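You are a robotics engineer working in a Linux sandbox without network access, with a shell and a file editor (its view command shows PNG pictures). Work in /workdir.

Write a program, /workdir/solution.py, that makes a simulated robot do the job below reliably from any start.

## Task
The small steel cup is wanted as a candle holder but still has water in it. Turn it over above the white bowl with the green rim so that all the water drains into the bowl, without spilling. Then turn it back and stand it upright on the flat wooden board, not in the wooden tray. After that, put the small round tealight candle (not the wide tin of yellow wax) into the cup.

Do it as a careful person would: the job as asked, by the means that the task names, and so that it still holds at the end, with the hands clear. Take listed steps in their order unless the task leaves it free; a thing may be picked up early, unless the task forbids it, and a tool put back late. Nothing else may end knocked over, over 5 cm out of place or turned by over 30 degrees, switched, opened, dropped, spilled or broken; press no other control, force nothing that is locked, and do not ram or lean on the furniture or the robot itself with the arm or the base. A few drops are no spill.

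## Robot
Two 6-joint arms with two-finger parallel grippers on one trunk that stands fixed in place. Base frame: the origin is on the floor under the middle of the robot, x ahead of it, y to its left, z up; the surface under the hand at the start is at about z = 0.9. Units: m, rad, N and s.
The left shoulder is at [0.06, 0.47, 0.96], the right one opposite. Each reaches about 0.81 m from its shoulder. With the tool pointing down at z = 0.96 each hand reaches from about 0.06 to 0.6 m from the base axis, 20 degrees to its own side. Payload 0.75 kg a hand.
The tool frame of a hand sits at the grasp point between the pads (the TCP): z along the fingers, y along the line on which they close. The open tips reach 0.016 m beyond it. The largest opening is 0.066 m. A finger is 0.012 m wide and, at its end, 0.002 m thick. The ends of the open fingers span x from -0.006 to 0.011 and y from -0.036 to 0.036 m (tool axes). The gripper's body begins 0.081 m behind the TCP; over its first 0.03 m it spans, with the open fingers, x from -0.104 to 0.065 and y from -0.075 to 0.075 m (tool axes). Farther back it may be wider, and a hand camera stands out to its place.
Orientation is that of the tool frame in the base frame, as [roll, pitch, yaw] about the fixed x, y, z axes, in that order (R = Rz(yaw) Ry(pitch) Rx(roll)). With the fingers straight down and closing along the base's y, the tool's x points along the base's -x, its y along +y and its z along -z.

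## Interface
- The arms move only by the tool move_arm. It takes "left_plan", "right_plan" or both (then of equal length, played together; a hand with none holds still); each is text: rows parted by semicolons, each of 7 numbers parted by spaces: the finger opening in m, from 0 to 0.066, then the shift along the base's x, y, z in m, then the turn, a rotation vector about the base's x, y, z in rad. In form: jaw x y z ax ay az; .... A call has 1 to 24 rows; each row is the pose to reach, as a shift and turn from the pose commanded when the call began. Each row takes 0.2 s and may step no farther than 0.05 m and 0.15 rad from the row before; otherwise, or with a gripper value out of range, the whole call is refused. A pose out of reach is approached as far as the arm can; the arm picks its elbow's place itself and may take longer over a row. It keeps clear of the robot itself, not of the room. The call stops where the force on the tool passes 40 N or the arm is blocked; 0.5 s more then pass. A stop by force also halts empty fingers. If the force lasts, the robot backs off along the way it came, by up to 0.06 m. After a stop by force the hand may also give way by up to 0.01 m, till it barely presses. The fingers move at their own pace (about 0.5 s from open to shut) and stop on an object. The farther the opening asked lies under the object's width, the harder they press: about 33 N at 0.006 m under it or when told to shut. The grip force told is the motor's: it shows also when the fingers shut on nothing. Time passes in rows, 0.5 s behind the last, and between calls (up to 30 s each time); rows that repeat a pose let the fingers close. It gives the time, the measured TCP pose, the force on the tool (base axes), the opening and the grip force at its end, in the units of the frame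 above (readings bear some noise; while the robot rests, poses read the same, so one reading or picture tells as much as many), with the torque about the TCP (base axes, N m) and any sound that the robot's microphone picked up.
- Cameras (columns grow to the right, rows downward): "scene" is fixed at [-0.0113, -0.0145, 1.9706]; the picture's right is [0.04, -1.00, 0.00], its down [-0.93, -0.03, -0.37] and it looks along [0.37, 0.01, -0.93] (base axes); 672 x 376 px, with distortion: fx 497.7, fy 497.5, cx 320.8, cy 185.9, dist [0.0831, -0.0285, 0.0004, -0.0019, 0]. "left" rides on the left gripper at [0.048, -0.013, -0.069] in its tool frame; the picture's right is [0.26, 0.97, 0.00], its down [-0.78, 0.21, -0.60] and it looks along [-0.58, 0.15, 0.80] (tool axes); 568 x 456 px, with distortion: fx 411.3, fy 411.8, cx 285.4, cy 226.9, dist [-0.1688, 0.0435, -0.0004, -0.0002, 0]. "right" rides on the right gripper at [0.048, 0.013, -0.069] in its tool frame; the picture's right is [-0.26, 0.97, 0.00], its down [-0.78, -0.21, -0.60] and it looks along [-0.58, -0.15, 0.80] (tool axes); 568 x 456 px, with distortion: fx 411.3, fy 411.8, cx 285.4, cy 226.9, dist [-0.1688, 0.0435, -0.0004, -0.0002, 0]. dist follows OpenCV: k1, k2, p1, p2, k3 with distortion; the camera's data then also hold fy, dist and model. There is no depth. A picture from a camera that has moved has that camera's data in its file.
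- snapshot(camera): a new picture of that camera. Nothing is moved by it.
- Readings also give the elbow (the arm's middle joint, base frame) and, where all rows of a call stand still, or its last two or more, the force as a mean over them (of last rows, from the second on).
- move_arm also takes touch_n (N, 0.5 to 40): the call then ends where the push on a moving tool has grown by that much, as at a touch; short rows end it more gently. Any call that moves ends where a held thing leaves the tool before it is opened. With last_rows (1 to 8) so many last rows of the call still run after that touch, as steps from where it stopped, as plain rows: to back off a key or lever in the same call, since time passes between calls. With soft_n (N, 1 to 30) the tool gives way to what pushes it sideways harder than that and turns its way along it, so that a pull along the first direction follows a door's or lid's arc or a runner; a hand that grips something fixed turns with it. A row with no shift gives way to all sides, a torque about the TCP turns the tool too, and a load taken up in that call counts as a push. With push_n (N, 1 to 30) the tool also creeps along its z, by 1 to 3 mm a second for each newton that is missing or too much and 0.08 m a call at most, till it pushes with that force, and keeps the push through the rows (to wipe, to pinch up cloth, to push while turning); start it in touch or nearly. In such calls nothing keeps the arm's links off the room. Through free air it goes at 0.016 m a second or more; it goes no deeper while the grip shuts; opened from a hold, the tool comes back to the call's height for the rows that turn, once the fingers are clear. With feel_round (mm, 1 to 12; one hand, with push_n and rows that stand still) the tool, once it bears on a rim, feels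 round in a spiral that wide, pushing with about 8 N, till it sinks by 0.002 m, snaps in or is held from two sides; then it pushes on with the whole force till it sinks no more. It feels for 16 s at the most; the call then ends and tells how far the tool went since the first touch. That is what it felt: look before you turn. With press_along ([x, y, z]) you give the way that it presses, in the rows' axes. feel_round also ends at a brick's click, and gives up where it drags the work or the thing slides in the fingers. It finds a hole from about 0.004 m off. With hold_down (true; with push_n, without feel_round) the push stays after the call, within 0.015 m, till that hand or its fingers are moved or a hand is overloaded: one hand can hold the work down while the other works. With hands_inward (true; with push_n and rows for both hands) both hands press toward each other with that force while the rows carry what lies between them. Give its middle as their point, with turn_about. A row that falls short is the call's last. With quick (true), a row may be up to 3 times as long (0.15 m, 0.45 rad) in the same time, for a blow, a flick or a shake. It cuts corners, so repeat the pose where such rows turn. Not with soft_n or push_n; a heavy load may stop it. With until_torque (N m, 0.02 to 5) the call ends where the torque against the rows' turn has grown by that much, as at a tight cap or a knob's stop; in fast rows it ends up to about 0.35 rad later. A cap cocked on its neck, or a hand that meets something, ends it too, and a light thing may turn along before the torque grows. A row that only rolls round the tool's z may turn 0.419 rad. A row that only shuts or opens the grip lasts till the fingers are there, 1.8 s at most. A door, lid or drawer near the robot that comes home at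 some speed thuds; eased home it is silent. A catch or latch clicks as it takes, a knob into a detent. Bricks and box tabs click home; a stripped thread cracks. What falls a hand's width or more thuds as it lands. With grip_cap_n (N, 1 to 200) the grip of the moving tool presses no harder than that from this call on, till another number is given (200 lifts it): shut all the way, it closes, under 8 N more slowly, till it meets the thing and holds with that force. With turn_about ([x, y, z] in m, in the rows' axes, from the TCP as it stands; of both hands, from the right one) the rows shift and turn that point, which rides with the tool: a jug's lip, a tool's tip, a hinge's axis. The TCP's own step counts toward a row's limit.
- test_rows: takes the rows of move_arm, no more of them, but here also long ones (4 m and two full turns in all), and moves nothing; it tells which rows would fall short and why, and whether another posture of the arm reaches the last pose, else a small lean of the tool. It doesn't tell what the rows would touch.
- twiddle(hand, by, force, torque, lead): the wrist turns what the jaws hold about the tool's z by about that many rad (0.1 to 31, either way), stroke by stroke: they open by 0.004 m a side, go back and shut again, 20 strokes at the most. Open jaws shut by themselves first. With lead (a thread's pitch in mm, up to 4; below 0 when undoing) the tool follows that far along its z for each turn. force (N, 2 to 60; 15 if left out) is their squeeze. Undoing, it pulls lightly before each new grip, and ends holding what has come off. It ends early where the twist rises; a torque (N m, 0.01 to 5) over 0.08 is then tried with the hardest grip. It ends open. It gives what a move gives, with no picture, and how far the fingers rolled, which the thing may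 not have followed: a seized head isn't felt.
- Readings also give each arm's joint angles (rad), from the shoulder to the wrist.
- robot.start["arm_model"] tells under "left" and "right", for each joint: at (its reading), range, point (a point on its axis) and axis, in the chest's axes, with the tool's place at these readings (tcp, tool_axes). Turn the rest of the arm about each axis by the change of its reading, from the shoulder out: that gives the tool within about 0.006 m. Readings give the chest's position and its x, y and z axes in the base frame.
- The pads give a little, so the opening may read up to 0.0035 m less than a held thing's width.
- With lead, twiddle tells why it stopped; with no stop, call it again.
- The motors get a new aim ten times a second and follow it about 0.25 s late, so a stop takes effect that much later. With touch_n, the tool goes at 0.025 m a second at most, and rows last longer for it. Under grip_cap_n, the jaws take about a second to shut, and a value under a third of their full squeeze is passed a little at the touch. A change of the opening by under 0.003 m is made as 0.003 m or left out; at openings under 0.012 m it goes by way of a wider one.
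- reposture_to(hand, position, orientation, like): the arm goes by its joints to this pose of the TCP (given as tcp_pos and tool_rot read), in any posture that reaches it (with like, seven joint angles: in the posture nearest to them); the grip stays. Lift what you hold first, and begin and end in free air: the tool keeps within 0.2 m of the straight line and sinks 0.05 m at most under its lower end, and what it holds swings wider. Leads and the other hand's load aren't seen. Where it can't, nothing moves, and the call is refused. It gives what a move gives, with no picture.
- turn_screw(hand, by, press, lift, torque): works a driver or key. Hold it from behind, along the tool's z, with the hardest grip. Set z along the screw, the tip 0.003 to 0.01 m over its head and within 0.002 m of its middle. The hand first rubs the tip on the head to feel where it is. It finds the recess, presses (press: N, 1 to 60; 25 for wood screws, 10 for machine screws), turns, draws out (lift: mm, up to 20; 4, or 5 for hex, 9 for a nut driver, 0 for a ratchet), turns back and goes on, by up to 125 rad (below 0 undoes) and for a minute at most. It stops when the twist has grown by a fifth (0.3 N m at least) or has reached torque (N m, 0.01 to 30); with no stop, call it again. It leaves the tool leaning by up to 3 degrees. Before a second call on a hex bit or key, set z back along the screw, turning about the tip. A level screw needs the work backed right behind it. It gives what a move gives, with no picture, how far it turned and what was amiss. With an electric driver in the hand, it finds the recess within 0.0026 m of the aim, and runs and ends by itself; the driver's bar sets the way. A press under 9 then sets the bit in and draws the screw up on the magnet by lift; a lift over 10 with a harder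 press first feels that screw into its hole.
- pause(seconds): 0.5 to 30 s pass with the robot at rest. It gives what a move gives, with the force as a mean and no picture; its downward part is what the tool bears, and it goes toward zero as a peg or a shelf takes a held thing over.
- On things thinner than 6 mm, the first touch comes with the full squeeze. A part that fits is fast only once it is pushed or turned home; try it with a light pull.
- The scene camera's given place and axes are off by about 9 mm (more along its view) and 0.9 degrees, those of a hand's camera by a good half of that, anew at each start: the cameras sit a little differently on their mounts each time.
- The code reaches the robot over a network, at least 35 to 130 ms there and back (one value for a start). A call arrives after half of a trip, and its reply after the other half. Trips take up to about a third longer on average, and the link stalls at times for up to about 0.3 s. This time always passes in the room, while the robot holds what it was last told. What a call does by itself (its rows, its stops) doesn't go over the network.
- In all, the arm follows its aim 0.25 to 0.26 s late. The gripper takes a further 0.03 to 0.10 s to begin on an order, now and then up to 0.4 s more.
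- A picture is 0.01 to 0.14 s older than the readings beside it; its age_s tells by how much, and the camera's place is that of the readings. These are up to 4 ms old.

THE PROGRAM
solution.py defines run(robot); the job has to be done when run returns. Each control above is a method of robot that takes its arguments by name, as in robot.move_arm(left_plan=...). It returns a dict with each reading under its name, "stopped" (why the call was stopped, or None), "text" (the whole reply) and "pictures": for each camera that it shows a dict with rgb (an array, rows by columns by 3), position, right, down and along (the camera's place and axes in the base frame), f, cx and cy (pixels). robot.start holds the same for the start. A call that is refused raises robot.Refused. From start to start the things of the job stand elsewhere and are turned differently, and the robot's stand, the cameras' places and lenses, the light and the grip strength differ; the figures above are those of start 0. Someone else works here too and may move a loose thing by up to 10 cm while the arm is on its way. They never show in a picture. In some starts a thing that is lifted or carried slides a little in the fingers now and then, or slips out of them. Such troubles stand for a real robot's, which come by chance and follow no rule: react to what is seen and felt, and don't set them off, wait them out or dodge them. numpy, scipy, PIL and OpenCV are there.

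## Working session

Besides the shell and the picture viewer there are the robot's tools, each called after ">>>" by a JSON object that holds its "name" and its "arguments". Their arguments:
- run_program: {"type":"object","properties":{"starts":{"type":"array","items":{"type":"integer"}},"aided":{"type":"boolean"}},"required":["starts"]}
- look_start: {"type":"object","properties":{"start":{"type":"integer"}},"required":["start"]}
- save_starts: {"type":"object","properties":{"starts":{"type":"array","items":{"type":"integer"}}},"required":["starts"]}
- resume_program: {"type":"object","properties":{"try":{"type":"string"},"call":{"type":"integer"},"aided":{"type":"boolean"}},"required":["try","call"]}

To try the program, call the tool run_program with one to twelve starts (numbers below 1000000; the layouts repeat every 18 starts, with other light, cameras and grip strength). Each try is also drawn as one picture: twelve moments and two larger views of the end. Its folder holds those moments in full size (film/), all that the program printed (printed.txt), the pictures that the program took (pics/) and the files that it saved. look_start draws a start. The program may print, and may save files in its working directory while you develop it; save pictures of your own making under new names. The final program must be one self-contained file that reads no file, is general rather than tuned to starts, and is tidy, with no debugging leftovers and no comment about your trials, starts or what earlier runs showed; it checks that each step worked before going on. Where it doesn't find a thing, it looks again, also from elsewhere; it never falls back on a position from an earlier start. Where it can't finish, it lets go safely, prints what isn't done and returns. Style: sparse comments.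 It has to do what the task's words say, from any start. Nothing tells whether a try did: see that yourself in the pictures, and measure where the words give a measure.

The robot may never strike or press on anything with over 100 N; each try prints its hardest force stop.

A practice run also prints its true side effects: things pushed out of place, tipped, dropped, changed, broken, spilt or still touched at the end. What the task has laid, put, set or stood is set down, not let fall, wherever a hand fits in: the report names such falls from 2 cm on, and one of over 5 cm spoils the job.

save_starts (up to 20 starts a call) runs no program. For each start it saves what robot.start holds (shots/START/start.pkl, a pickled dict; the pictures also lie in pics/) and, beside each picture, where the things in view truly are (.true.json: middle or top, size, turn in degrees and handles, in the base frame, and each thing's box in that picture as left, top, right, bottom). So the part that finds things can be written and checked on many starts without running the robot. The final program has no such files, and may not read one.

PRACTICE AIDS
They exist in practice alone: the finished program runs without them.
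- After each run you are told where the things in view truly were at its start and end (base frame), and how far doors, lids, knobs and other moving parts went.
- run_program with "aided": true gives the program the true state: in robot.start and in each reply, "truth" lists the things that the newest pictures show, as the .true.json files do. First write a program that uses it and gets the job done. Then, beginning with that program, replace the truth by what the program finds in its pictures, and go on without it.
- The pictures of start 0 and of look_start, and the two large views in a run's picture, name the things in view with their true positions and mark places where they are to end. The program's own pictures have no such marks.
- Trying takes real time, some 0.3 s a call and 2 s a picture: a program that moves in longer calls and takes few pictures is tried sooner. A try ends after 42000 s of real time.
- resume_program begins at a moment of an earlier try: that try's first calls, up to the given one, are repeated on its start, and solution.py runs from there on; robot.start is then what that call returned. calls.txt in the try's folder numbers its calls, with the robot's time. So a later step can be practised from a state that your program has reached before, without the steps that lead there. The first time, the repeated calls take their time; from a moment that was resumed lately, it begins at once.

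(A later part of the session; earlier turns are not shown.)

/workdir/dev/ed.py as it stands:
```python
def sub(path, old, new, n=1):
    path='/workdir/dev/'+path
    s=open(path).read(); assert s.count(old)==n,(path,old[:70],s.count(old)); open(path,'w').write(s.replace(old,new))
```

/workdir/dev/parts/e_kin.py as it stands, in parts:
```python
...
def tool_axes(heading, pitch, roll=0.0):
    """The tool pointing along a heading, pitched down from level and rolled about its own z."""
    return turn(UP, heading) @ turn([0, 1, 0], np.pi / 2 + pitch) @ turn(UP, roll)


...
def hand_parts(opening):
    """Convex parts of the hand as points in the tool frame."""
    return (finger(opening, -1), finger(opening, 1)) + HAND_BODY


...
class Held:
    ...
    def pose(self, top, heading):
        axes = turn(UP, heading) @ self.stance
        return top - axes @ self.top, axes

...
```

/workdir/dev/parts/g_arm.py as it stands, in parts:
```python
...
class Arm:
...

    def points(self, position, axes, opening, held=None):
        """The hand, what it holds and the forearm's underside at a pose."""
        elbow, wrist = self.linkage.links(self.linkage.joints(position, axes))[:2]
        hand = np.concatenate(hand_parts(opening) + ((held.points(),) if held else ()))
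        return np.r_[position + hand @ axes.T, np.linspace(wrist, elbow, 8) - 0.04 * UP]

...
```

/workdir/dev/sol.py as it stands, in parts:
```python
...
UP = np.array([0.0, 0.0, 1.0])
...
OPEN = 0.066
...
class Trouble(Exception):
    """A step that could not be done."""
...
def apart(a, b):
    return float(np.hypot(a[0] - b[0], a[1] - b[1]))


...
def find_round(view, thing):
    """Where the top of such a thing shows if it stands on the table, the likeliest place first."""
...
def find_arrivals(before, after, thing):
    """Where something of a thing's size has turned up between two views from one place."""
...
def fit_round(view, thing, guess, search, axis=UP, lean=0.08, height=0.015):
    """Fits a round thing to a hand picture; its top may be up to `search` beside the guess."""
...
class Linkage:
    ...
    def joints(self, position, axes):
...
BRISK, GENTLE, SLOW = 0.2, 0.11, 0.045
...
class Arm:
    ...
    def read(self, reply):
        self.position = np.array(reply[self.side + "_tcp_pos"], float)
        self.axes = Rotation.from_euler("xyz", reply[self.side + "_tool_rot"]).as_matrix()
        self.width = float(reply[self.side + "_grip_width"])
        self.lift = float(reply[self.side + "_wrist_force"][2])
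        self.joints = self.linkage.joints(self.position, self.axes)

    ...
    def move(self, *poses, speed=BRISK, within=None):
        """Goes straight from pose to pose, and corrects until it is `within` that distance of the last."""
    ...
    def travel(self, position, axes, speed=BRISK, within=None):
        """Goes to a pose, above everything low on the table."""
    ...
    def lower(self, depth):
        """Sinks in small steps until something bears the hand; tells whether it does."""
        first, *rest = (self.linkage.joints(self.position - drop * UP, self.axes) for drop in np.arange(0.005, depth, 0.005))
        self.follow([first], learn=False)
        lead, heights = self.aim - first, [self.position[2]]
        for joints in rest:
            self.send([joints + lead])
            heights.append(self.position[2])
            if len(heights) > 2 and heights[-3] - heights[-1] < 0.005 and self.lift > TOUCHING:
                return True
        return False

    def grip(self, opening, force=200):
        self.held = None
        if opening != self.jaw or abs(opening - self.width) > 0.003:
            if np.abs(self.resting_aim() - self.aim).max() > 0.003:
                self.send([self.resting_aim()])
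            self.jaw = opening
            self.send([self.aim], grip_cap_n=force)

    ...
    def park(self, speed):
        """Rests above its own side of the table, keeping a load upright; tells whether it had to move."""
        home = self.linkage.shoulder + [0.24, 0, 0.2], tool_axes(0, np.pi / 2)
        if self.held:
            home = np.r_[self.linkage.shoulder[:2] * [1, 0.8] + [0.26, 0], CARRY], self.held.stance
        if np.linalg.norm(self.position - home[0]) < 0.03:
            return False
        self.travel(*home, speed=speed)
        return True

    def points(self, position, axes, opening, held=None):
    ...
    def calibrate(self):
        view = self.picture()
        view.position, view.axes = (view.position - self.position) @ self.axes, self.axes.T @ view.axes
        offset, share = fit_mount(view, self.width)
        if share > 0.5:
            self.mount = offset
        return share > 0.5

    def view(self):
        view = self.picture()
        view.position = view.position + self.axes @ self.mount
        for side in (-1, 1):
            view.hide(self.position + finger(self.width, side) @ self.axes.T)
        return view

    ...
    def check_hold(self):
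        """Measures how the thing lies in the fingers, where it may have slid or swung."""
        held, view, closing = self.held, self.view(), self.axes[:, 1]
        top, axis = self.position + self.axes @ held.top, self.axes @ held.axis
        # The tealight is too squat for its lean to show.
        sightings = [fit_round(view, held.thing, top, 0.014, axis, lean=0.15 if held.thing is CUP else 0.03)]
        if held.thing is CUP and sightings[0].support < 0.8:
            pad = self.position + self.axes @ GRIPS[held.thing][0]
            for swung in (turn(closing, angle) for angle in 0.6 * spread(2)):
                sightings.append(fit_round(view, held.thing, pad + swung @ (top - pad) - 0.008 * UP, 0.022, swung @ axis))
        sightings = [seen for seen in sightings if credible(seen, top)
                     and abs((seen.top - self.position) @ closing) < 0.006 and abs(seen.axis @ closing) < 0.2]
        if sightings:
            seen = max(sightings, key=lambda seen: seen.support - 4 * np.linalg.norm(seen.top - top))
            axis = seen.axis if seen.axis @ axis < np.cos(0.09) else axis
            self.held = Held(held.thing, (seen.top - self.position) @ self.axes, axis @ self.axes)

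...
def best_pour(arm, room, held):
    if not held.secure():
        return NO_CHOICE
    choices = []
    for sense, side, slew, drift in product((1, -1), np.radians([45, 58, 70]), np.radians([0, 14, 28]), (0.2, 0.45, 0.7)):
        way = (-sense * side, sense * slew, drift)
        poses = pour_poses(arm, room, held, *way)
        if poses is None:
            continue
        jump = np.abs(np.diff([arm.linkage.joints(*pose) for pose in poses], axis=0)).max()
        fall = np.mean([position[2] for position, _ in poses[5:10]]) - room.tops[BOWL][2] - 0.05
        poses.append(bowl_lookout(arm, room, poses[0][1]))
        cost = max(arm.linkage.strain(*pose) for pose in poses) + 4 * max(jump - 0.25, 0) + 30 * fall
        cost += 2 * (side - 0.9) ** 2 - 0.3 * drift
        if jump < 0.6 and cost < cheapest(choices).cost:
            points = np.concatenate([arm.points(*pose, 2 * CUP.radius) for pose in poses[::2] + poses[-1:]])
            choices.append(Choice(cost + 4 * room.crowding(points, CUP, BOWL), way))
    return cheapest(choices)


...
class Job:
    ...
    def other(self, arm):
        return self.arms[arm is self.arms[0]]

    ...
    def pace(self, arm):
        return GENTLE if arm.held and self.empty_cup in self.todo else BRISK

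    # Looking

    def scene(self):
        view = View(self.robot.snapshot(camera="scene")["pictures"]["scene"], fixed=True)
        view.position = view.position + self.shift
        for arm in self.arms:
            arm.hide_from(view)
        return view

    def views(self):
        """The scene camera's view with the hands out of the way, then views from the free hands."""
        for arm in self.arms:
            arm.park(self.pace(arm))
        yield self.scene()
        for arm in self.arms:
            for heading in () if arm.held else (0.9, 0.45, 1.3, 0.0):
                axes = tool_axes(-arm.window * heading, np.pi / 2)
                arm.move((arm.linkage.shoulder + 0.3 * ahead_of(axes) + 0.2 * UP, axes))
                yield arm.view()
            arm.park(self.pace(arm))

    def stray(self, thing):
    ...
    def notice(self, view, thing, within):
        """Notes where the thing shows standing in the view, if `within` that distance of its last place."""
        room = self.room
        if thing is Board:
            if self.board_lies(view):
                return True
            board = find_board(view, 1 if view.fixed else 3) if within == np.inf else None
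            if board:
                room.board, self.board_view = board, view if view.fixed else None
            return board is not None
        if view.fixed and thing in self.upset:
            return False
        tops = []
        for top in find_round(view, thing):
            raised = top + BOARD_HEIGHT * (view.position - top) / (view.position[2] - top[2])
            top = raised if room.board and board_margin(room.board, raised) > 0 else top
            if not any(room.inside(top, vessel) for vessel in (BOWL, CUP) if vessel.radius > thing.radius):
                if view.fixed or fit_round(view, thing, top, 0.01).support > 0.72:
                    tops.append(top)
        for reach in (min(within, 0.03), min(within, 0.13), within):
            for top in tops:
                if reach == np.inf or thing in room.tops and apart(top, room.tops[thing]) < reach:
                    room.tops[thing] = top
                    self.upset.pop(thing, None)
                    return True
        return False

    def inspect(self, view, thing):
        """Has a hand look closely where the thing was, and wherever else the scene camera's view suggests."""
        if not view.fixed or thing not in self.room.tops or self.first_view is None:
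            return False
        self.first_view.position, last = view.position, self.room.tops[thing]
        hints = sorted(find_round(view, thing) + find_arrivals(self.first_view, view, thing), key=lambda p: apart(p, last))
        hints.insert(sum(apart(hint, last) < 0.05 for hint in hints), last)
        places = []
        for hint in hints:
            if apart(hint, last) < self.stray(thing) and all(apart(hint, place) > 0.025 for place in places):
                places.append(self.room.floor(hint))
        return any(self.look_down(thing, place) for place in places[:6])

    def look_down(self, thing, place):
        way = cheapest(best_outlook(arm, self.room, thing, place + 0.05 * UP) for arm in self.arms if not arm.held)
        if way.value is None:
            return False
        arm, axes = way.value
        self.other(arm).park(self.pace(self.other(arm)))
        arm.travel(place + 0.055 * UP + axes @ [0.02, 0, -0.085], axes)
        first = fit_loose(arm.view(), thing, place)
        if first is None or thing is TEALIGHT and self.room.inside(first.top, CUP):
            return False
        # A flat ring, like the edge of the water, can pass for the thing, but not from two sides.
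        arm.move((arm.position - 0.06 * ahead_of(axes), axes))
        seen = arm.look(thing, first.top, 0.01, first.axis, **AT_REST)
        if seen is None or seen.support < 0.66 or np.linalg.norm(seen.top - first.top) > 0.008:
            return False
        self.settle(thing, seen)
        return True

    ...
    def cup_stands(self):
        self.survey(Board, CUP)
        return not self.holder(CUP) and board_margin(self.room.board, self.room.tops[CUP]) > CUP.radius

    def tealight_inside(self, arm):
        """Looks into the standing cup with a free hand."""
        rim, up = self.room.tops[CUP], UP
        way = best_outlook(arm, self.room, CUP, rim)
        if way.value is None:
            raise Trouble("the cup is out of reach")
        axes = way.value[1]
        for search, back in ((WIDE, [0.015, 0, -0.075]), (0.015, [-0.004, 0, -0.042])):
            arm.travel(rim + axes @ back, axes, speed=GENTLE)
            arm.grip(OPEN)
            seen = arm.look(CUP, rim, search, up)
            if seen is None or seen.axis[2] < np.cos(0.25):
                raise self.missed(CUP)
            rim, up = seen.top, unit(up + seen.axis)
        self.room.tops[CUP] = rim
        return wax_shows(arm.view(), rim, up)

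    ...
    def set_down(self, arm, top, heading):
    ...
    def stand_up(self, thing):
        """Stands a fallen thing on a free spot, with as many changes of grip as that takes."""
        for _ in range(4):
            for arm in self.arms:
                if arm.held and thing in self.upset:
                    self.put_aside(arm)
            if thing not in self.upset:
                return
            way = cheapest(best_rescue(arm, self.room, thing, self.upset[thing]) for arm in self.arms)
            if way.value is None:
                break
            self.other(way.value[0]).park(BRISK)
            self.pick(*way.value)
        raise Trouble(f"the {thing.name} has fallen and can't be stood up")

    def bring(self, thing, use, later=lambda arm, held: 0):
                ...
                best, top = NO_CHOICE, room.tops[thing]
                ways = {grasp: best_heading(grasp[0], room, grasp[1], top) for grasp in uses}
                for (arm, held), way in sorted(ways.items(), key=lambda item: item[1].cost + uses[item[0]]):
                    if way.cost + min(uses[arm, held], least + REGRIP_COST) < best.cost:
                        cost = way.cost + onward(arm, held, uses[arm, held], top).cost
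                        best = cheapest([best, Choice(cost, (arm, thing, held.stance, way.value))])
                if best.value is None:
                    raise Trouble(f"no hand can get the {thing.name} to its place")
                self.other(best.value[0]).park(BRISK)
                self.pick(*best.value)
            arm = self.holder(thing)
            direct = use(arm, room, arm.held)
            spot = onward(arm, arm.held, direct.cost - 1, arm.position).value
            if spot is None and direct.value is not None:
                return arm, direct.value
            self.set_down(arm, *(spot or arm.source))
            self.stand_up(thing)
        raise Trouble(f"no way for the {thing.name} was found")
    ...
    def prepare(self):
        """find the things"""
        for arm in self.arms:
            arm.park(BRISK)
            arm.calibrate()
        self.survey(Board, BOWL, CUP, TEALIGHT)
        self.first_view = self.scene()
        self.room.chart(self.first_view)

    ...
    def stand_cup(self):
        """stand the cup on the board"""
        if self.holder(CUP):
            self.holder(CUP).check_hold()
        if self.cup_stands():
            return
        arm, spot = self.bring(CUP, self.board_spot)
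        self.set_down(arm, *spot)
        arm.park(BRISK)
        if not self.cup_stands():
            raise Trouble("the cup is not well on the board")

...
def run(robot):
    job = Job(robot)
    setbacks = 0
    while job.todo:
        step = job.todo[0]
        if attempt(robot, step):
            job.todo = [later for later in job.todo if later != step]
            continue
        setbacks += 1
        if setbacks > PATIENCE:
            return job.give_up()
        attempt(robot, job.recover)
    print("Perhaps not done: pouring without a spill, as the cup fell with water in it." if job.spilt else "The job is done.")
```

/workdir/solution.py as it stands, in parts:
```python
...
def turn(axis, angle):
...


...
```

View /workdir/runs/033_start18/film.png

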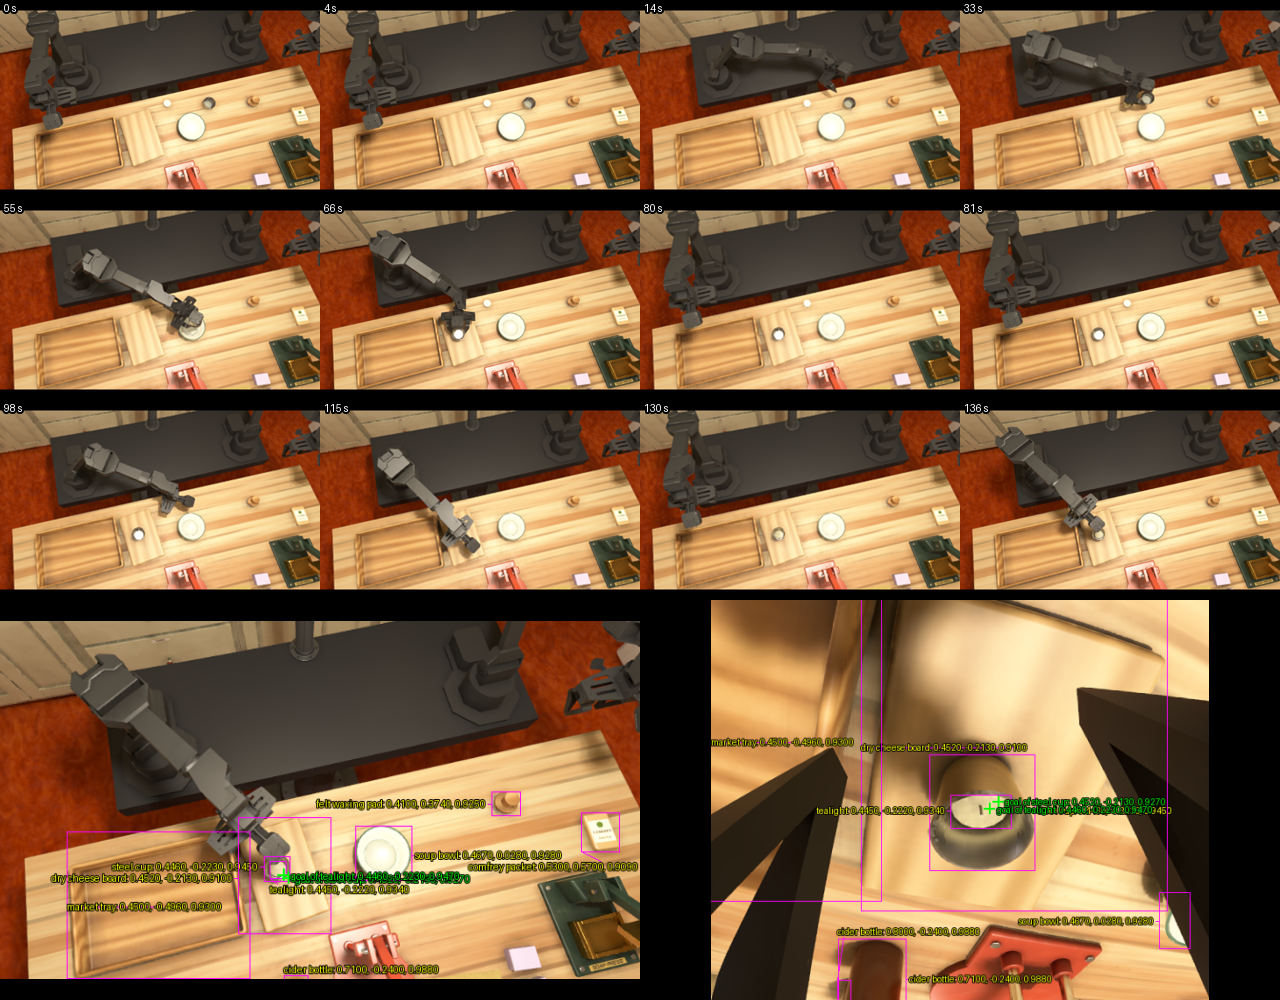

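```bash
cd /workdir/dev && cat > /tmp/e.py <<'EOF'
from ed import sub
J='parts/i_job.py'; G='parts/g_arm.py'; H='parts/h_plan.py'
sub(J, '''        return GENTLE if arm.held and self.empty_cup in self.todo else BRISK
''', '''        return GENTLE if arm.held and self.empty_cup in self.todo else BRISK

    def withdraw(self, *arms):
        for arm in arms or self.arms:
            arm.park(self.pace(arm))
''')
sub(J, '''        for arm in self.arms:
            arm.park(self.pace(arm))
        yield self.scene()
''', '''        self.withdraw()
        yield self.scene()
''')
sub(J, '''                yield arm.view()
            arm.park(self.pace(arm))
''', '''                yield arm.view()
            self.withdraw(arm)
''')
sub(J, "        self.other(arm).park(self.pace(self.other(arm)))\n", "        self.withdraw(self.other(arm))\n")
sub(J, "            self.other(way.value[0]).park(BRISK)\n", "            self.withdraw(self.other(way.value[0]))\n")
sub(J, "                self.other(best.value[0]).park(BRISK)\n", "                self.withdraw(self.other(best.value[0]))\n")
sub(J, '''        for arm in self.arms:
            arm.park(BRISK)
            arm.calibrate()
''', '''        self.withdraw()
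        for arm in self.arms:
            arm.calibrate()
''')
sub(J, '''        self.set_down(arm, *spot)
        arm.park(BRISK)
''', '''        self.set_down(arm, *spot)
        self.withdraw(arm)
''')
sub(J, '''        for arm in self.arms:
            arm.park(BRISK)
        if not self.cup_stands():
            self.todo.insert(0, self.stand_cup)
            raise Trouble("the cup has left its place on the board")

''', '''        self.withdraw()
        self.check_cup()
        self.withdraw()

''')
sub(J, '''        room = self.room
        if not self.cup_stands():
            self.todo.insert(0, self.stand_cup)
            raise Trouble("the cup has left its place on the board")
''', '''        room = self.room
        self.check_cup()
''')
sub(J, '''    def tealight_inside(self, arm):''', '''    def check_cup(self):
        if not self.cup_stands():
            self.todo.insert(0, self.stand_cup)
            raise Trouble("the cup has left its place on the board")

    def tealight_inside(self, arm):''')
sub(J, '''                arm.park(BRISK)
                arm.grip(OPEN)''', '''                self.withdraw(arm)
                arm.grip(OPEN)''')
sub(J, '''        hints = sorted(find_round(view, thing) + find_arrivals(self.first_view, view, thing), key=lambda p: apart(p, last))
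''', '''        hints = find_round(view, thing) + find_arrivals(self.first_view, view, thing)
        hints.sort(key=lambda hint: apart(hint, last))
''')
sub(J, '''    print("Perhaps not done: pouring without a spill, as the cup fell with water in it." if job.spilt else "The job is done.")''',
'''    if job.spilt:
        print("Perhaps not done: pouring without a spill, as the cup fell with water in it.")
    else:
        print("The job is done.")
''')
sub(G, '''        first, *rest = (self.linkage.joints(self.position - drop * UP, self.axes) for drop in np.arange(0.005, depth, 0.005))
''', '''        drops = np.arange(0.005, depth, 0.005)
        first, *rest = (self.linkage.joints(self.position - drop * UP, self.axes) for drop in drops)
''')
sub(G, '''                sightings.append(fit_round(view, held.thing, pad + swung @ (top - pad) - 0.008 * UP, 0.022, swung @ axis))
''', '''                guess = pad + swung @ (top - pad) - 0.008 * UP
                sightings.append(fit_round(view, held.thing, guess, 0.022, swung @ axis))
''')
sub(G, '''        """Rests above its own side of the table, keeping a load upright; tells whether it had to move."""''',
 '''        """Rests above its own side of the table, keeping a load upright."""''')
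sub(G, '''        if np.linalg.norm(self.position - home[0]) < 0.03:
            return False
        self.travel(*home, speed=speed)
        return True
''', '''        if np.linalg.norm(self.position - home[0]) > 0.03:
            self.travel(*home, speed=speed)
''')
sub(G, '''            self.mount = offset
        return share > 0.5
''', '''            self.mount = offset
''')
sub(H, '''    for sense, side, slew, drift in product((1, -1), np.radians([45, 58, 70]), np.radians([0, 14, 28]), (0.2, 0.45, 0.7)):
''', '''    sides, slews = np.radians([45, 58, 70]), np.radians([0, 14, 28])
    for sense, side, slew, drift in product((1, -1), sides, slews, (0.2, 0.45, 0.7)):
''')
EOF
PYTHONPATH=. python3 /tmp/e.py && ./build.sh && awk 'length>120{print FILENAME": "FNR": "length}' sol.py; grep -n "arm.points(\|\.points(.*held\|within=within\|travel(.*within" sol.py; python3 -m pyflakes sol.py 2>&1 | head; python3 - <<'EOF'
import ast,re,collections
src=open('/workdir/dev/sol.py').read();t=ast.parse(src)
names=set()
for n in ast.walk(t):
    if isinstance(n,(ast.FunctionDef,ast.ClassDef)): names.add(n.name)
    if isinstance(n,ast.Assign):
        for x in ast.walk(n):
            if isinstance(x,ast.Name) and isinstance(x.ctx,ast.Store): names.add(x.id)
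            if isinstance(x,ast.Attribute) and isinstance(x.ctx,ast.Store): names.add(x.attr)
for n in sorted(names):
    if len(re.findall(r'\b'+n+r'\b',src))<2: print('unused',n)
L=src.split('\n')
for i,l in enumerate(L):
    if (l.startswith('def ') or l.startswith('class ')) and (L[i-1].strip() or L[i-2].strip()) and not L[i-1].startswith('#'): print('spacing',i+1,l[:50], repr(L[i-2][:30]))
    if l.startswith('# ---') and (L[i-1].strip() or L[i-2].strip()): print('sec',i+1)
EOF
```

```text
824:    def travel(self, position, axes, speed=BRISK, within=None):
832:        self.move(*poses, speed=speed, within=within)
869:        hand = np.concatenate(hand_parts(opening) + ((held.points(),) if held else ()))
874:        for part in hand_parts(self.width) + ((self.held.points(),) if self.held else ()):
966:            points = np.concatenate([arm.points(stop, axes, OPEN) for stop in stops[1:]])
987:        position[2] += max(0.022 - room.headroom(arm.points(position, axes, 2 * CUP.radius), 0.02, CUP), 0)
1017:            points = np.concatenate([arm.points(*pose, 2 * CUP.radius) for pose in poses[::2] + poses[-1:]])
1075:            choices.append(Choice(cost + 4 * room.crowding(arm.points(position, axes, OPEN), thing), (arm, axes)))
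1092:            points = arm.points(grasp, axes, OPEN)
python3.13: No module named pyflakes
spacing 285 def finger_outline(opening): '    things = opened(~opened(~('
sec 511
spacing 513 def tool_axes(heading, pitch, roll=0.0): '# ----------------------------'
spacing 648 def board_margin(board, points): '# ----------------------------'
sec 926
```

```bash
cd /workdir/dev && grep -n "tool_axes(" sol.py | grep -v "^.*def " | awk -F'tool_axes' '{print $2}' | cut -c1-70; for f in parts/*.py; do echo "$f: first=$(head -c 30 $f | tr '\n' '|') last=$(tail -c 20 $f | tr '\n' '|')"; done; grep -n "#" sol.py | grep -v "# ---" | cut -c1-170
```

```text
(heading, bend - rise).T @ axes
(heading, bend - rise)
(heading, -rise)[:, 2]
(0, max(self.pitch, FLATTEST[thing]))
(np.pi / 2, np.clip(level, FLATTEST[thing], 2.25))
(0, np.pi / 2)
(0, pitch)
(arm.linkage.heading(top) + slew, pitch)
(-arm.window * heading, np.pi / 2)
parts/a_head.py: first="""Empty the steel cup into th last=0], a[1] - b[1]))|||
parts/b_view.py: first=# ---------------------------- last=r], cols[order]))|||
parts/c_find.py: first=Board = namedtuple("Board", "t last=[:, None] & ~table)|
parts/d_fit.py: first=def finger_outline(opening):|  last= wall - face > -0.5|
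parts/e_kin.py: first=# ---------------------------- last=axis - pad) < 0.01||
parts/f_room.py: first=|# --------------------------- last=de < margin].min()||
parts/g_arm.py: first=|# --------------------------- last=nt - self.position)|
parts/h_plan.py: first=|# --------------------------- last=n cheapest(choices)|
parts/i_job.py: first=||# -------------------------- last=The job is done.")||
14:BACK = 0.52  # large things farther away than this count as tall
25:# Outline of a fingertip in the tool frame; y counts from the finger's inner face.
177:    # The cup is darker than what lies around it, the other two are whiter.
274:    # The table's grain runs along y and shadows are soft, so sharp changes along y are outlines.
318:# `shown` is the share of an outline that is in sight, `support` the share of that which lies on edges.
468:        # From the side, a gleam along the wall or the edge of a shadow can draw the outline off.
473:        # From above, taking one edge of the rim for the other would put the cup a twentieth off in distance.
613:# The point of the tool that is brought onto a thing's axis, and how far under the thing's top.
615:FLATTEST = {CUP: 0.7, TEALIGHT: 0.98}  # the least pitch at which the hand clears the table
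721:TOUCHING, BORNE = 9, 16  # upward forces, as read, of a hand that meets something and of one that rests on it
735:        self.window = 1 if side == "left" else -1  # the side of the tool's y on which the camera sees past a load
738:        self.source = None  # where the held thing's top was, and the heading from which it was taken
798:        if np.abs(np.diff(path[:, 5])).max() > np.pi:  # the hand has to roll the long way round
908:        # The tealight is too squat for its lean to show.
983:        # Water may run back along the wall, so the cup's foot has to be over the bowl as well as its lip.
1105:WIDE = 0.055  # how far a hand may find a thing from where the scene camera showed it
1106:AT_REST = {"lean": 0.04, "height": 0.006}  # how far a fallen thing may seem to shift between two looks
1116:        self.shift = np.zeros(3)  # from where the scene camera shows things to where the hands find them
1117:        self.doubt = np.zeros(3)  # a further shift, large and so far seen only once
1119:        self.certain = set()  # things that a hand has seen from close by
1120:        self.upset = {}  # the axes of fallen things; None for one that has yet to be looked at
1140:    # Looking
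1215:        # A flat ring, like the edge of the water, can pass for the thing, but not from two sides.
1295:    # Taking and leaving
1473:            # Closing again shows whether it has gone, and keeps the fingers from catching the cup.
1481:    # The steps
1563:    # When something goes wrong
1572:            self.todo.insert(0, self.empty_cup)  # it may have taken in water again
```

```bash
cd /workdir/dev && cat > /tmp/e.py <<'EOF'
from ed import sub
G='parts/g_arm.py'; K='parts/e_kin.py'
sub(G,"def travel(self, position, axes, speed=BRISK, within=None):","def travel(self, position, axes, speed=BRISK):")
sub(G,"self.move(*poses, speed=speed, within=within)","self.move(*poses, speed=speed)")
sub(G,'''    def points(self, position, axes, opening, held=None):
        """The hand, what it holds and the forearm's underside at a pose."""''','''    def points(self, position, axes, opening):
        """The hand and the forearm's underside at a pose."""''')
sub(G,"np.concatenate(hand_parts(opening) + ((held.points(),) if held else ()))","np.concatenate(hand_parts(opening))")
sub(K,'''def tool_axes(heading, pitch, roll=0.0):
    """The tool pointing along a heading, pitched down from level and rolled about its own z."""
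    return turn(UP, heading) @ turn([0, 1, 0], np.pi / 2 + pitch) @ turn(UP, roll)''','''def tool_axes(heading, pitch):
    """The tool pointing along a heading, pitched down from level."""
    return turn(UP, heading) @ turn([0, 1, 0], np.pi / 2 + pitch)''')
import glob
for f in glob.glob('parts/*.py'):
    s=open(f).read().strip('\n')+'\n'
    open(f,'w').write(s+('' if 'i_job' in f else '\n\n'))
EOF
PYTHONPATH=. python3 /tmp/e.py && sed -i '1i # ---------------------------------------------------------------- finding things on the table\n' parts/c_find.py && sed -i '1i # ---------------------------------------------------------------- measuring with a hand camera\n' parts/d_fit.py && ./build.sh final && wc ../solution.py && grep -n -B3 -A3 "^# ---" ../solution.py | cut -c1-90 | head -70; grep -n "open(\|import\|truth" ../solution.py
```

```text
 1628  9600 79181 ../solution.py
53-    return float(np.hypot(a[0] - b[0], a[1] - b[1]))
54-
55-
56:# ---------------------------------------------------------------- pictures
57-
58-CELL = 0.002
59-MAP_X = np.arange(0.10, 0.80, CELL)
--
155-    return list(zip(rows[order], cols[order]))
156-
157-
158:# ---------------------------------------------------------------- finding things on t
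159-
160-Board = namedtuple("Board", "top yaw")
161-
--
286-    return table, things | ((MAP_X > BACK)[:, None] & ~table)
287-
288-
289:# ---------------------------------------------------------------- measuring with a ha
290-
291-def finger_outline(opening):
292-    """Points along both fingertips' outlines in the tool frame, with the edges' direc
--
516-    return credible(seen, guess) and wall - face > -0.5
517-
518-
519:# ---------------------------------------------------------------- the arm's geometry
520-
521-def tool_axes(heading, pitch):
522-    """The tool pointing along a heading, pitched down from level."""
--
651-        return 0.3 * planned < depth < 1.7 * planned and np.linalg.norm(self.top - dep
652-
653-
654:# ---------------------------------------------------------------- what stands in the 
655-
656-def board_margin(board, points):
657-    """How far inside the board's edges the points lie."""
--
722-        return above[beside < margin].min()
723-
724-
725:# ---------------------------------------------------------------- moving an arm
726-
727-CARRY = 1.04
728-BRISK, GENTLE, SLOW = 0.2, 0.11, 0.045
--
932-        return self.position + swing(up, UP) @ (point - self.position)
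933-
934-
935:# ---------------------------------------------------------------- planning
936-
937-SLEWS = np.radians([0, 15, -15, 30, -30, 45, -45, 60, -60])
938-POUR_TILTS = np.radians(np.arange(0, 161, 10))
--
1107-    return cheapest(choices)
1108-
1109-
1110:# ---------------------------------------------------------------- the job
1111-
1112-PITCHES = {CUP: np.radians([45, 50, 55, 60, 68]), TEALIGHT: np.radians([90, 80, 72])}
1113-GRIP_FORCE = {CUP: 200, TEALIGHT: 12}
2:from collections import namedtuple
3:from itertools import product
5:import cv2
6:import numpy as np
7:from scipy import ndimage
8:from scipy.interpolate import CubicSpline
9:from scipy.optimize import least_squares
10:from scipy.spatial.transform import Rotation
```

>>> {"name": "run_program", "arguments": {"starts": [38,39,40,41,42,43,44,45,46,47,48,49]}}

```text
start 38: the program ran to its end; ended at 827 s after 366 calls; force stops 0; side effects: none; picture: runs/034_start38/film.png
truly, at the start (base frame, m): steel cup middle [0.456, 0.11, 0.925], turned -87.0 degrees; soup bowl middle [0.502, -0.09, 0.928], turned -87.0 degrees; dry cheese board middle [0.364, -0.321, 0.91], turned 159.0 degrees; tealight middle [0.28, -0.149, 0.91], turned -144.0 degrees; comfrey packet middle [0.48, 0.32, 0.909], turned 86.0 degrees; felt waxing pad middle [0.36, 0.219, 0.925], turned 97.0 degrees; bottle capper lever middle [0.703, -0.32, 1.244], turned to -0.0 degrees (shut 0.0, open 53.0)
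truly, at the end (base frame, m): steel cup middle [0.485, 0.371, 0.934], turned -87.0 degrees; soup bowl middle [0.502, -0.09, 0.928], turned -87.0 degrees; dry cheese board middle [0.364, -0.321, 0.91], turned 159.0 degrees; tealight middle [0.28, -0.149, 0.91], turned -144.0 degrees; market tray middle [0.4, -0.651, 0.93], turned 90.0 degrees; comfrey packet middle [0.48, 0.319, 0.909], turned 86.0 degrees; felt waxing pad middle [0.36, 0.219, 0.925], turned 97.0 degrees; cider bottle middle [0.66, -0.49, 0.988], turned 92.0 degrees; bottle capper lever middle [0.703, -0.32, 1.244], turned to -0.0 degrees (shut 0.0, open 53.0)
truly, parts that move: bottle capper lever turns from 0 (shut) to 53 (open) degrees: -0 at the start, -0 to -0 on the way, -0 at the end; soap press lever turns from 0 (shut) to 53 (open) degrees: -0 at the start, -0 to -0 on the way, -0 at the end
can't find the board
the cup is not where it was
can't find the cup
can't find the board or the cup
can't find the board or the cup
can't find the board or the cup
can't find the board or the cup
can't find the board or the cup
can't find the board or the cup
can't find the board or the cup
can't find the board or the cup
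Not done: stand the cup on the board; put the tealight into the cup; check the result

start 39: the program ran to its end; ended at 142 s after 100 calls; force stops 0; side effects: none; picture: runs/034_start39/film.png
truly, at the start (base frame, m): steel cup middle [0.467, 0.26, 0.925], turned -101.0 degrees; soup bowl middle [0.458, 0.113, 0.928], turned 156.0 degrees; dry cheese board middle [0.417, -0.165, 0.91], turned -71.0 degrees; tealight middle [0.285, 0.027, 0.91], turned 68.0 degrees; market tray middle [0.37, -0.5, 0.93], turned 90.0 degrees; felt waxing pad middle [0.33, 0.37, 0.925], turned 97.0 degrees; open board wax tin middle [0.56, -0.73, 0.912], turned -90.0 degrees; cider bottle middle [0.66, -0.29, 0.988], turned 92.0 degrees
truly, at the end (base frame, m): steel cup middle [0.402, -0.129, 0.945], turned -79.0 degrees; soup bowl middle [0.458, 0.113, 0.928], turned 156.0 degrees; dry cheese board middle [0.417, -0.165, 0.91], turned -71.0 degrees; tealight middle [0.402, -0.128, 0.934], turned 48.0 degrees; market tray middle [0.37, -0.5, 0.93], turned 90.0 degrees; felt waxing pad middle [0.33, 0.37, 0.925], turned 97.0 degrees; comfrey packet middle [0.48, 0.52, 0.909], turned 86.0 degrees; soap press lever middle [0.701, 0.4, 1.113], turned to -0.0 degrees (shut 0.0, open 53.0); open board wax tin middle [0.56, -0.73, 0.912], turned -90.0 degrees; cider bottle middle [0.66, -0.29, 0.988], turned 92.0 degrees
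truly, parts that move: soap press lever turns from 0 (shut) to 53 (open) degrees: -0 at the start, -0 to -0 on the way, -0 at the end; bottle capper lever turns from 0 (shut) to 53 (open) degrees: -0 at the start, -0 to -0 on the way, -0 at the end
The job is done.

start 40: the program ran to its end; ended at 195 s after 134 calls; force stops 0; side effects: none; picture: runs/034_start40/film.png
truly, at the start (base frame, m): steel cup middle [0.283, 0.146, 0.925], turned -27.0 degrees; soup bowl middle [0.532, 0.072, 0.928], turned 144.0 degrees; dry cheese board middle [0.337, -0.26, 0.91], turned -167.0 degrees; tealight middle [0.509, -0.099, 0.91], turned 29.0 degrees; market tray middle [0.4, -0.58, 0.93], turned 90.0 degrees; felt waxing pad middle [0.36, 0.29, 0.925], turned 97.0 degrees; comfrey packet middle [0.48, 0.52, 0.909], turned 86.0 degrees; soap press lever middle [0.701, 0.4, 1.113], turned to -0.0 degrees (shut 0.0, open 53.0); cider bottle middle [0.66, -0.29, 0.988], turned 92.0 degrees
truly, at the end (base frame, m): steel cup middle [0.358, -0.262, 0.945], turned -29.0 degrees; soup bowl middle [0.532, 0.072, 0.928], turned 144.0 degrees; dry cheese board middle [0.337, -0.26, 0.91], turned -167.0 degrees; tealight middle [0.358, -0.262, 0.934], turned 19.0 degrees; market tray middle [0.4, -0.58, 0.93], turned 90.0 degrees; felt waxing pad middle [0.36, 0.29, 0.925], turned 97.0 degrees; comfrey packet middle [0.48, 0.52, 0.909], turned 86.0 degrees; soap press lever middle [0.701, 0.4, 1.113], turned to -0.0 degrees (shut 0.0, open 53.0)
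truly, parts that move: soap press lever turns from 0 (shut) to 53 (open) degrees: -0 at the start, -0 to -0 on the way, -0 at the end; bottle capper lever turns from 0 (shut) to 53 (open) degrees: -0 at the start, -0 to -0 on the way, -0 at the end
the tealight is not where it was
The job is done.

start 41: the program ran to its end; ended at 149 s after 112 calls; force stops 0; side effects: none; picture: runs/034_start41/film.png
truly, at the start (base frame, m): steel cup middle [0.386, 0.261, 0.925], turned -24.0 degrees; soup bowl middle [0.513, 0.085, 0.928], turned -168.0 degrees; dry cheese board middle [0.355, -0.11, 0.91], turned 1.0 degrees; tealight middle [0.255, 0.056, 0.91], turned 135.0 degrees; market tray middle [0.337, -0.55, 0.93], turned 90.0 degrees; felt waxing pad middle [0.297, 0.32, 0.925], turned 97.0 degrees; cider bottle middle [0.66, -0.34, 0.988], turned 92.0 degrees; comfrey packet middle [0.48, 0.47, 0.909], turned 86.0 degrees
truly, at the end (base frame, m): steel cup middle [0.321, -0.092, 0.945], turned -54.0 degrees; soup bowl middle [0.513, 0.085, 0.928], turned -168.0 degrees; dry cheese board middle [0.355, -0.11, 0.91], turned 1.0 degrees; tealight middle [0.322, -0.093, 0.934], turned 114.0 degrees; market tray middle [0.337, -0.55, 0.93], turned 90.0 degrees; felt waxing pad middle [0.297, 0.32, 0.925], turned 97.0 degrees; comfrey packet middle [0.48, 0.47, 0.909], turned 86.0 degrees; soap press lever middle [0.701, 0.35, 1.113], turned to -0.0 degrees (shut 0.0, open 53.0); cider bottle middle [0.66, -0.34, 0.988], turned 92.0 degrees
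truly, parts that move: soap press lever turns from 0 (shut) to 53 (open) degrees: -0 at the start, -0 to -0 on the way, -0 at the end; bottle capper lever turns from 0 (shut) to 53 (open) degrees: -0 at the start, -0 to -0 on the way, -0 at the end
the cup can't be turned over as it is held
The job is done.

start 42: the program ran to its end; ended at 165 s after 117 calls; force stops 0; side effects: none; picture: runs/034_start42/film.png
truly, at the start (base frame, m): steel cup middle [0.389, 0.22, 0.925], turned -48.0 degrees; soup bowl middle [0.492, -0.059, 0.928], turned -5.0 degrees; dry cheese board middle [0.411, -0.248, 0.91], turned 177.0 degrees; tealight middle [0.368, -0.014, 0.91], turned 78.0 degrees; market tray middle [0.45, -0.533, 0.93], turned 90.0 degrees; felt waxing pad middle [0.41, 0.337, 0.925], turned 97.0 degrees; comfrey packet middle [0.53, 0.57, 0.909], turned 86.0 degrees
truly, at the end (base frame, m): steel cup middle [0.409, -0.251, 0.945], turned -169.0 degrees; soup bowl middle [0.492, -0.059, 0.928], turned -5.0 degrees; dry cheese board middle [0.411, -0.248, 0.91], turned 177.0 degrees; tealight middle [0.409, -0.25, 0.934], turned 87.0 degrees; market tray middle [0.45, -0.533, 0.93], turned 90.0 degrees; felt waxing pad middle [0.41, 0.337, 0.925], turned 97.0 degrees
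truly, parts that move: bottle capper lever turns from 0 (shut) to 53 (open) degrees: -0 at the start, -0 to -0 on the way, -0 at the end
The job is done.

start 43: the program ran to its end; ended at 147 s after 108 calls; force stops 0; side effects: none; picture: runs/034_start43/film.png
truly, at the start (base frame, m): steel cup middle [0.323, 0.199, 0.925], turned -174.0 degrees; soup bowl middle [0.435, 0.057, 0.928], turned 127.0 degrees; dry cheese board middle [0.388, -0.193, 0.91], turned -77.0 degrees; tealight middle [0.292, 0.085, 0.91], turned 173.0 degrees; market tray middle [0.4, -0.521, 0.93], turned 90.0 degrees; felt waxing pad middle [0.36, 0.349, 0.925], turned 97.0 degrees
truly, at the end (base frame, m): steel cup middle [0.36, -0.143, 0.945], turned 148.0 degrees; soup bowl middle [0.435, 0.057, 0.928], turned 127.0 degrees; dry cheese board middle [0.388, -0.193, 0.91], turned -77.0 degrees; tealight middle [0.36, -0.143, 0.934], turned 169.0 degrees; market tray middle [0.4, -0.521, 0.93], turned 90.0 degrees; felt waxing pad middle [0.36, 0.349, 0.925], turned 97.0 degrees; comfrey packet middle [0.48, 0.57, 0.909], turned 86.0 degrees; soap press lever middle [0.701, 0.45, 1.113], turned to -0.0 degrees (shut 0.0, open 53.0)
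truly, parts that move: soap press lever turns from 0 (shut) to 53 (open) degrees: -0 at the start, -0 to -0 on the way, -0 at the end; bottle capper lever turns from 0 (shut) to 53 (open) degrees: -0 at the start, -0 to -0 on the way, -0 at the end
The job is done.

start 44: the program ran to its end; ended at 184 s after 135 calls; force stops 0; side effects: none; picture: runs/034_start44/film.png
truly, at the start (base frame, m): steel cup middle [0.37, 0.075, 0.925], turned -74.0 degrees; soup bowl middle [0.529, 0.031, 0.928], turned 159.0 degrees; dry cheese board middle [0.347, -0.296, 0.91], turned -176.0 degrees; tealight middle [0.368, -0.138, 0.91], turned -108.0 degrees; comfrey packet middle [0.48, 0.42, 0.909], turned 86.0 degrees; felt waxing pad middle [0.36, 0.238, 0.925], turned 97.0 degrees; bottle capper lever middle [0.703, -0.22, 1.244], turned to -0.0 degrees (shut 0.0, open 53.0); soap press lever middle [0.701, 0.3, 1.113], turned to -0.0 degrees (shut 0.0, open 53.0)
truly, at the end (base frame, m): steel cup middle [0.343, -0.299, 0.945], turned -103.0 degrees; soup bowl middle [0.529, 0.031, 0.928], turned 159.0 degrees; dry cheese board middle [0.347, -0.296, 0.91], turned -176.0 degrees; tealight middle [0.343, -0.299, 0.934], turned -123.0 degrees; market tray middle [0.4, -0.632, 0.93], turned 90.0 degrees; comfrey packet middle [0.48, 0.42, 0.909], turned 86.0 degrees; felt waxing pad middle [0.36, 0.238, 0.925], turned 97.0 degrees; cider bottle middle [0.66, -0.39, 0.988], turned 92.0 degrees; soap press lever middle [0.701, 0.3, 1.113], turned to -0.0 degrees (shut 0.0, open 53.0)
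truly, parts that move: bottle capper lever turns from 0 (shut) to 53 (open) degrees: -0 at the start, -0 to -0 on the way, -0 at the end; soap press lever turns from 0 (shut) to 53 (open) degrees: -0 at the start, -0 to -0 on the way, -0 at the end
The job is done.

start 45: the program ran to its end; ended at 185 s after 141 calls; force stops 0; side effects: none; picture: runs/034_start45/film.png
truly, at the start (base frame, m): steel cup middle [0.308, 0.178, 0.925], turned 100.0 degrees; soup bowl middle [0.474, 0.135, 0.928], turned 49.0 degrees; dry cheese board middle [0.347, -0.119, 0.91], turned 151.0 degrees; tealight middle [0.316, 0.105, 0.91], turned 28.0 degrees; market tray middle [0.353, -0.45, 0.93], turned 90.0 degrees; felt waxing pad middle [0.313, 0.42, 0.925], turned 97.0 degrees; open board wax tin middle [0.543, -0.68, 0.912], turned -90.0 degrees; ink pad middle [0.633, -0.63, 0.906], turned 90.0 degrees
truly, at the end (base frame, m): steel cup middle [0.341, -0.112, 0.945], turned 120.0 degrees; soup bowl middle [0.474, 0.135, 0.928], turned 49.0 degrees; dry cheese board middle [0.347, -0.119, 0.91], turned 151.0 degrees; tealight middle [0.341, -0.111, 0.934], turned 10.0 degrees; market tray middle [0.353, -0.45, 0.93], turned 90.0 degrees; felt waxing pad middle [0.313, 0.42, 0.925], turned 97.0 degrees; comfrey packet middle [0.48, 0.57, 0.909], turned 86.0 degrees; soap press lever middle [0.701, 0.45, 1.113], turned to -0.0 degrees (shut 0.0, open 53.0); open board wax tin middle [0.543, -0.68, 0.912], turned -90.0 degrees
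truly, parts that move: soap press lever turns from 0 (shut) to 53 (open) degrees: -0 at the start, -0 to -0 on the way, -0 at the end; bottle capper lever turns from 0 (shut) to 53 (open) degrees: -0 at the start, -0 to -0 on the way, -0 at the end
The job is done.

start 46: the program ran to its end; ended at 171 s after 114 calls; force stops 0; side effects: none; picture: runs/034_start46/film.png
truly, at the start (base frame, m): steel cup middle [0.298, 0.196, 0.925], turned -49.0 degrees; soup bowl middle [0.522, 0.097, 0.928], turned -114.0 degrees; dry cheese board middle [0.388, -0.161, 0.91], turned 2.0 degrees; tealight middle [0.394, 0.035, 0.91], turned -132.0 degrees; market tray middle [0.338, -0.5, 0.93], turned 90.0 degrees; felt waxing pad middle [0.298, 0.37, 0.925], turned 97.0 degrees; open board wax tin middle [0.528, -0.73, 0.912], turned -90.0 degrees; cider bottle middle [0.66, -0.29, 0.988], turned 92.0 degrees
truly, at the end (base frame, m): steel cup middle [0.373, -0.147, 0.945], turned -89.0 degrees; soup bowl middle [0.522, 0.097, 0.928], turned -115.0 degrees; dry cheese board middle [0.388, -0.161, 0.91], turned 2.0 degrees; tealight middle [0.373, -0.148, 0.934], turned -157.0 degrees; market tray middle [0.338, -0.5, 0.93], turned 90.0 degrees; felt waxing pad middle [0.298, 0.37, 0.925], turned 97.0 degrees; comfrey packet middle [0.48, 0.52, 0.909], turned 86.0 degrees; soap press lever middle [0.701, 0.4, 1.113], turned to -0.0 degrees (shut 0.0, open 53.0); open board wax tin middle [0.528, -0.73, 0.912], turned -90.0 degrees; cider bottle middle [0.66, -0.29, 0.988], turned 92.0 degrees
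truly, parts that move: soap press lever turns from 0 (shut) to 53 (open) degrees: -0 at the start, -0 to -0 on the way, -0 at the end; bottle capper lever turns from 0 (shut) to 53 (open) degrees: -0 at the start, -0 to -0 on the way, -0 at the end
the tealight is not where it was
The job is done.

start 47: the program ran to its end; ended at 170 s after 134 calls; force stops 0; side effects: none; picture: runs/034_start47/film.png
truly, at the start (base frame, m): steel cup middle [0.362, 0.153, 0.925], turned 11.0 degrees; soup bowl middle [0.491, 0.176, 0.928], turned 4.0 degrees; dry cheese board middle [0.348, -0.115, 0.91], turned 87.0 degrees; tealight middle [0.312, 0.052, 0.91], turned 174.0 degrees; market tray middle [0.4, -0.449, 0.93], turned 90.0 degrees; felt waxing pad middle [0.36, 0.421, 0.925], turned 97.0 degrees; open board wax tin middle [0.59, -0.679, 0.912], turned -90.0 degrees; cider bottle middle [0.66, -0.29, 0.988], turned 92.0 degrees
truly, at the end (base frame, m): steel cup middle [0.346, -0.11, 0.945], turned -22.0 degrees; soup bowl middle [0.491, 0.176, 0.928], turned 4.0 degrees; dry cheese board middle [0.348, -0.115, 0.91], turned 87.0 degrees; tealight middle [0.345, -0.11, 0.934], turned 148.0 degrees; felt waxing pad middle [0.36, 0.421, 0.925], turned 97.0 degrees; market tray middle [0.4, -0.449, 0.93], turned 90.0 degrees; comfrey packet middle [0.48, 0.52, 0.909], turned 86.0 degrees; open board wax tin middle [0.59, -0.679, 0.912], turned -90.0 degrees; cider bottle middle [0.66, -0.29, 0.988], turned 92.0 degrees
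truly, parts that move: soap press lever turns from 0 (shut) to 53 (open) degrees: -0 at the start, -0 to -0 on the way, -0 at the end; bottle capper lever turns from 0 (shut) to 53 (open) degrees: -0 at the start, -0 to -0 on the way, -0 at the end
the tealight did not sit well in the fingers
The job is done.

start 48: the program ran to its end; ended at 232 s after 160 calls; force stops 0; side effects: none; picture: runs/034_start48/film.png
truly, at the start (base frame, m): steel cup middle [0.244, 0.226, 0.925], turned -91.0 degrees; soup bowl middle [0.535, 0.156, 0.928], turned 79.0 degrees; dry cheese board middle [0.327, -0.176, 0.91], turned -27.0 degrees; tealight middle [0.401, 0.106, 0.91], turned 79.0 degrees; market tray middle [0.373, -0.5, 0.93], turned 90.0 degrees; felt waxing pad middle [0.333, 0.37, 0.925], turned 97.0 degrees; open board wax tin middle [0.563, -0.73, 0.912], turned -90.0 degrees; cider bottle middle [0.66, -0.29, 0.988], turned 92.0 degrees
truly, at the end (base frame, m): steel cup middle [0.314, -0.152, 0.945], turned -61.0 degrees; soup bowl middle [0.535, 0.156, 0.928], turned 78.0 degrees; dry cheese board middle [0.327, -0.176, 0.91], turned -27.0 degrees; tealight middle [0.313, -0.153, 0.934], turned 12.0 degrees; market tray middle [0.373, -0.5, 0.93], turned 90.0 degrees; felt waxing pad middle [0.333, 0.37, 0.925], turned 97.0 degrees; comfrey packet middle [0.48, 0.52, 0.909], turned 86.0 degrees; soap press lever middle [0.701, 0.4, 1.113], turned to -0.0 degrees (shut 0.0, open 53.0); open board wax tin middle [0.563, -0.73, 0.912], turned -90.0 degrees; cider bottle middle [0.66, -0.29, 0.988], turned 92.0 degrees
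truly, parts that move: soap press lever turns from 0 (shut) to 53 (open) degrees: -0 at the start, -0 to -0 on the way, -0 at the end; bottle capper lever turns from 0 (shut) to 53 (open) degrees: -0 at the start, -0 to -0 on the way, -0 at the end
the cup can't be turned over as it is held
The job is done.

start 49: the program ran to its end; ended at 137 s after 100 calls; force stops 0; side effects: none; picture: runs/034_start49/film.png
truly, at the start (base frame, m): steel cup middle [0.343, 0.225, 0.925], turned 28.0 degrees; soup bowl middle [0.567, 0.175, 0.928], turned -46.0 degrees; dry cheese board middle [0.401, -0.212, 0.91], turned 164.0 degrees; tealight middle [0.305, -0.049, 0.91], turned -3.0 degrees; market tray middle [0.4, -0.53, 0.93], turned 90.0 degrees; felt waxing pad middle [0.36, 0.34, 0.925], turned 97.0 degrees
truly, at the end (base frame, m): steel cup middle [0.335, -0.176, 0.945], turned -53.0 degrees; soup bowl middle [0.567, 0.175, 0.928], turned -46.0 degrees; dry cheese board middle [0.401, -0.212, 0.91], turned 164.0 degrees; tealight middle [0.335, -0.177, 0.934], turned -16.0 degrees; market tray middle [0.4, -0.53, 0.93], turned 90.0 degrees; felt waxing pad middle [0.36, 0.34, 0.925], turned 97.0 degrees; comfrey packet middle [0.48, 0.57, 0.909], turned 86.0 degrees; soap press lever middle [0.701, 0.45, 1.113], turned to -0.0 degrees (shut 0.0, open 53.0)
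truly, parts that move: soap press lever turns from 0 (shut) to 53 (open) degrees: -0 at the start, -0 to -0 on the way, -0 at the end; bottle capper lever turns from 0 (shut) to 53 (open) degrees: -0 at the start, -0 to -0 on the way, -0 at the end
The job is done.
```

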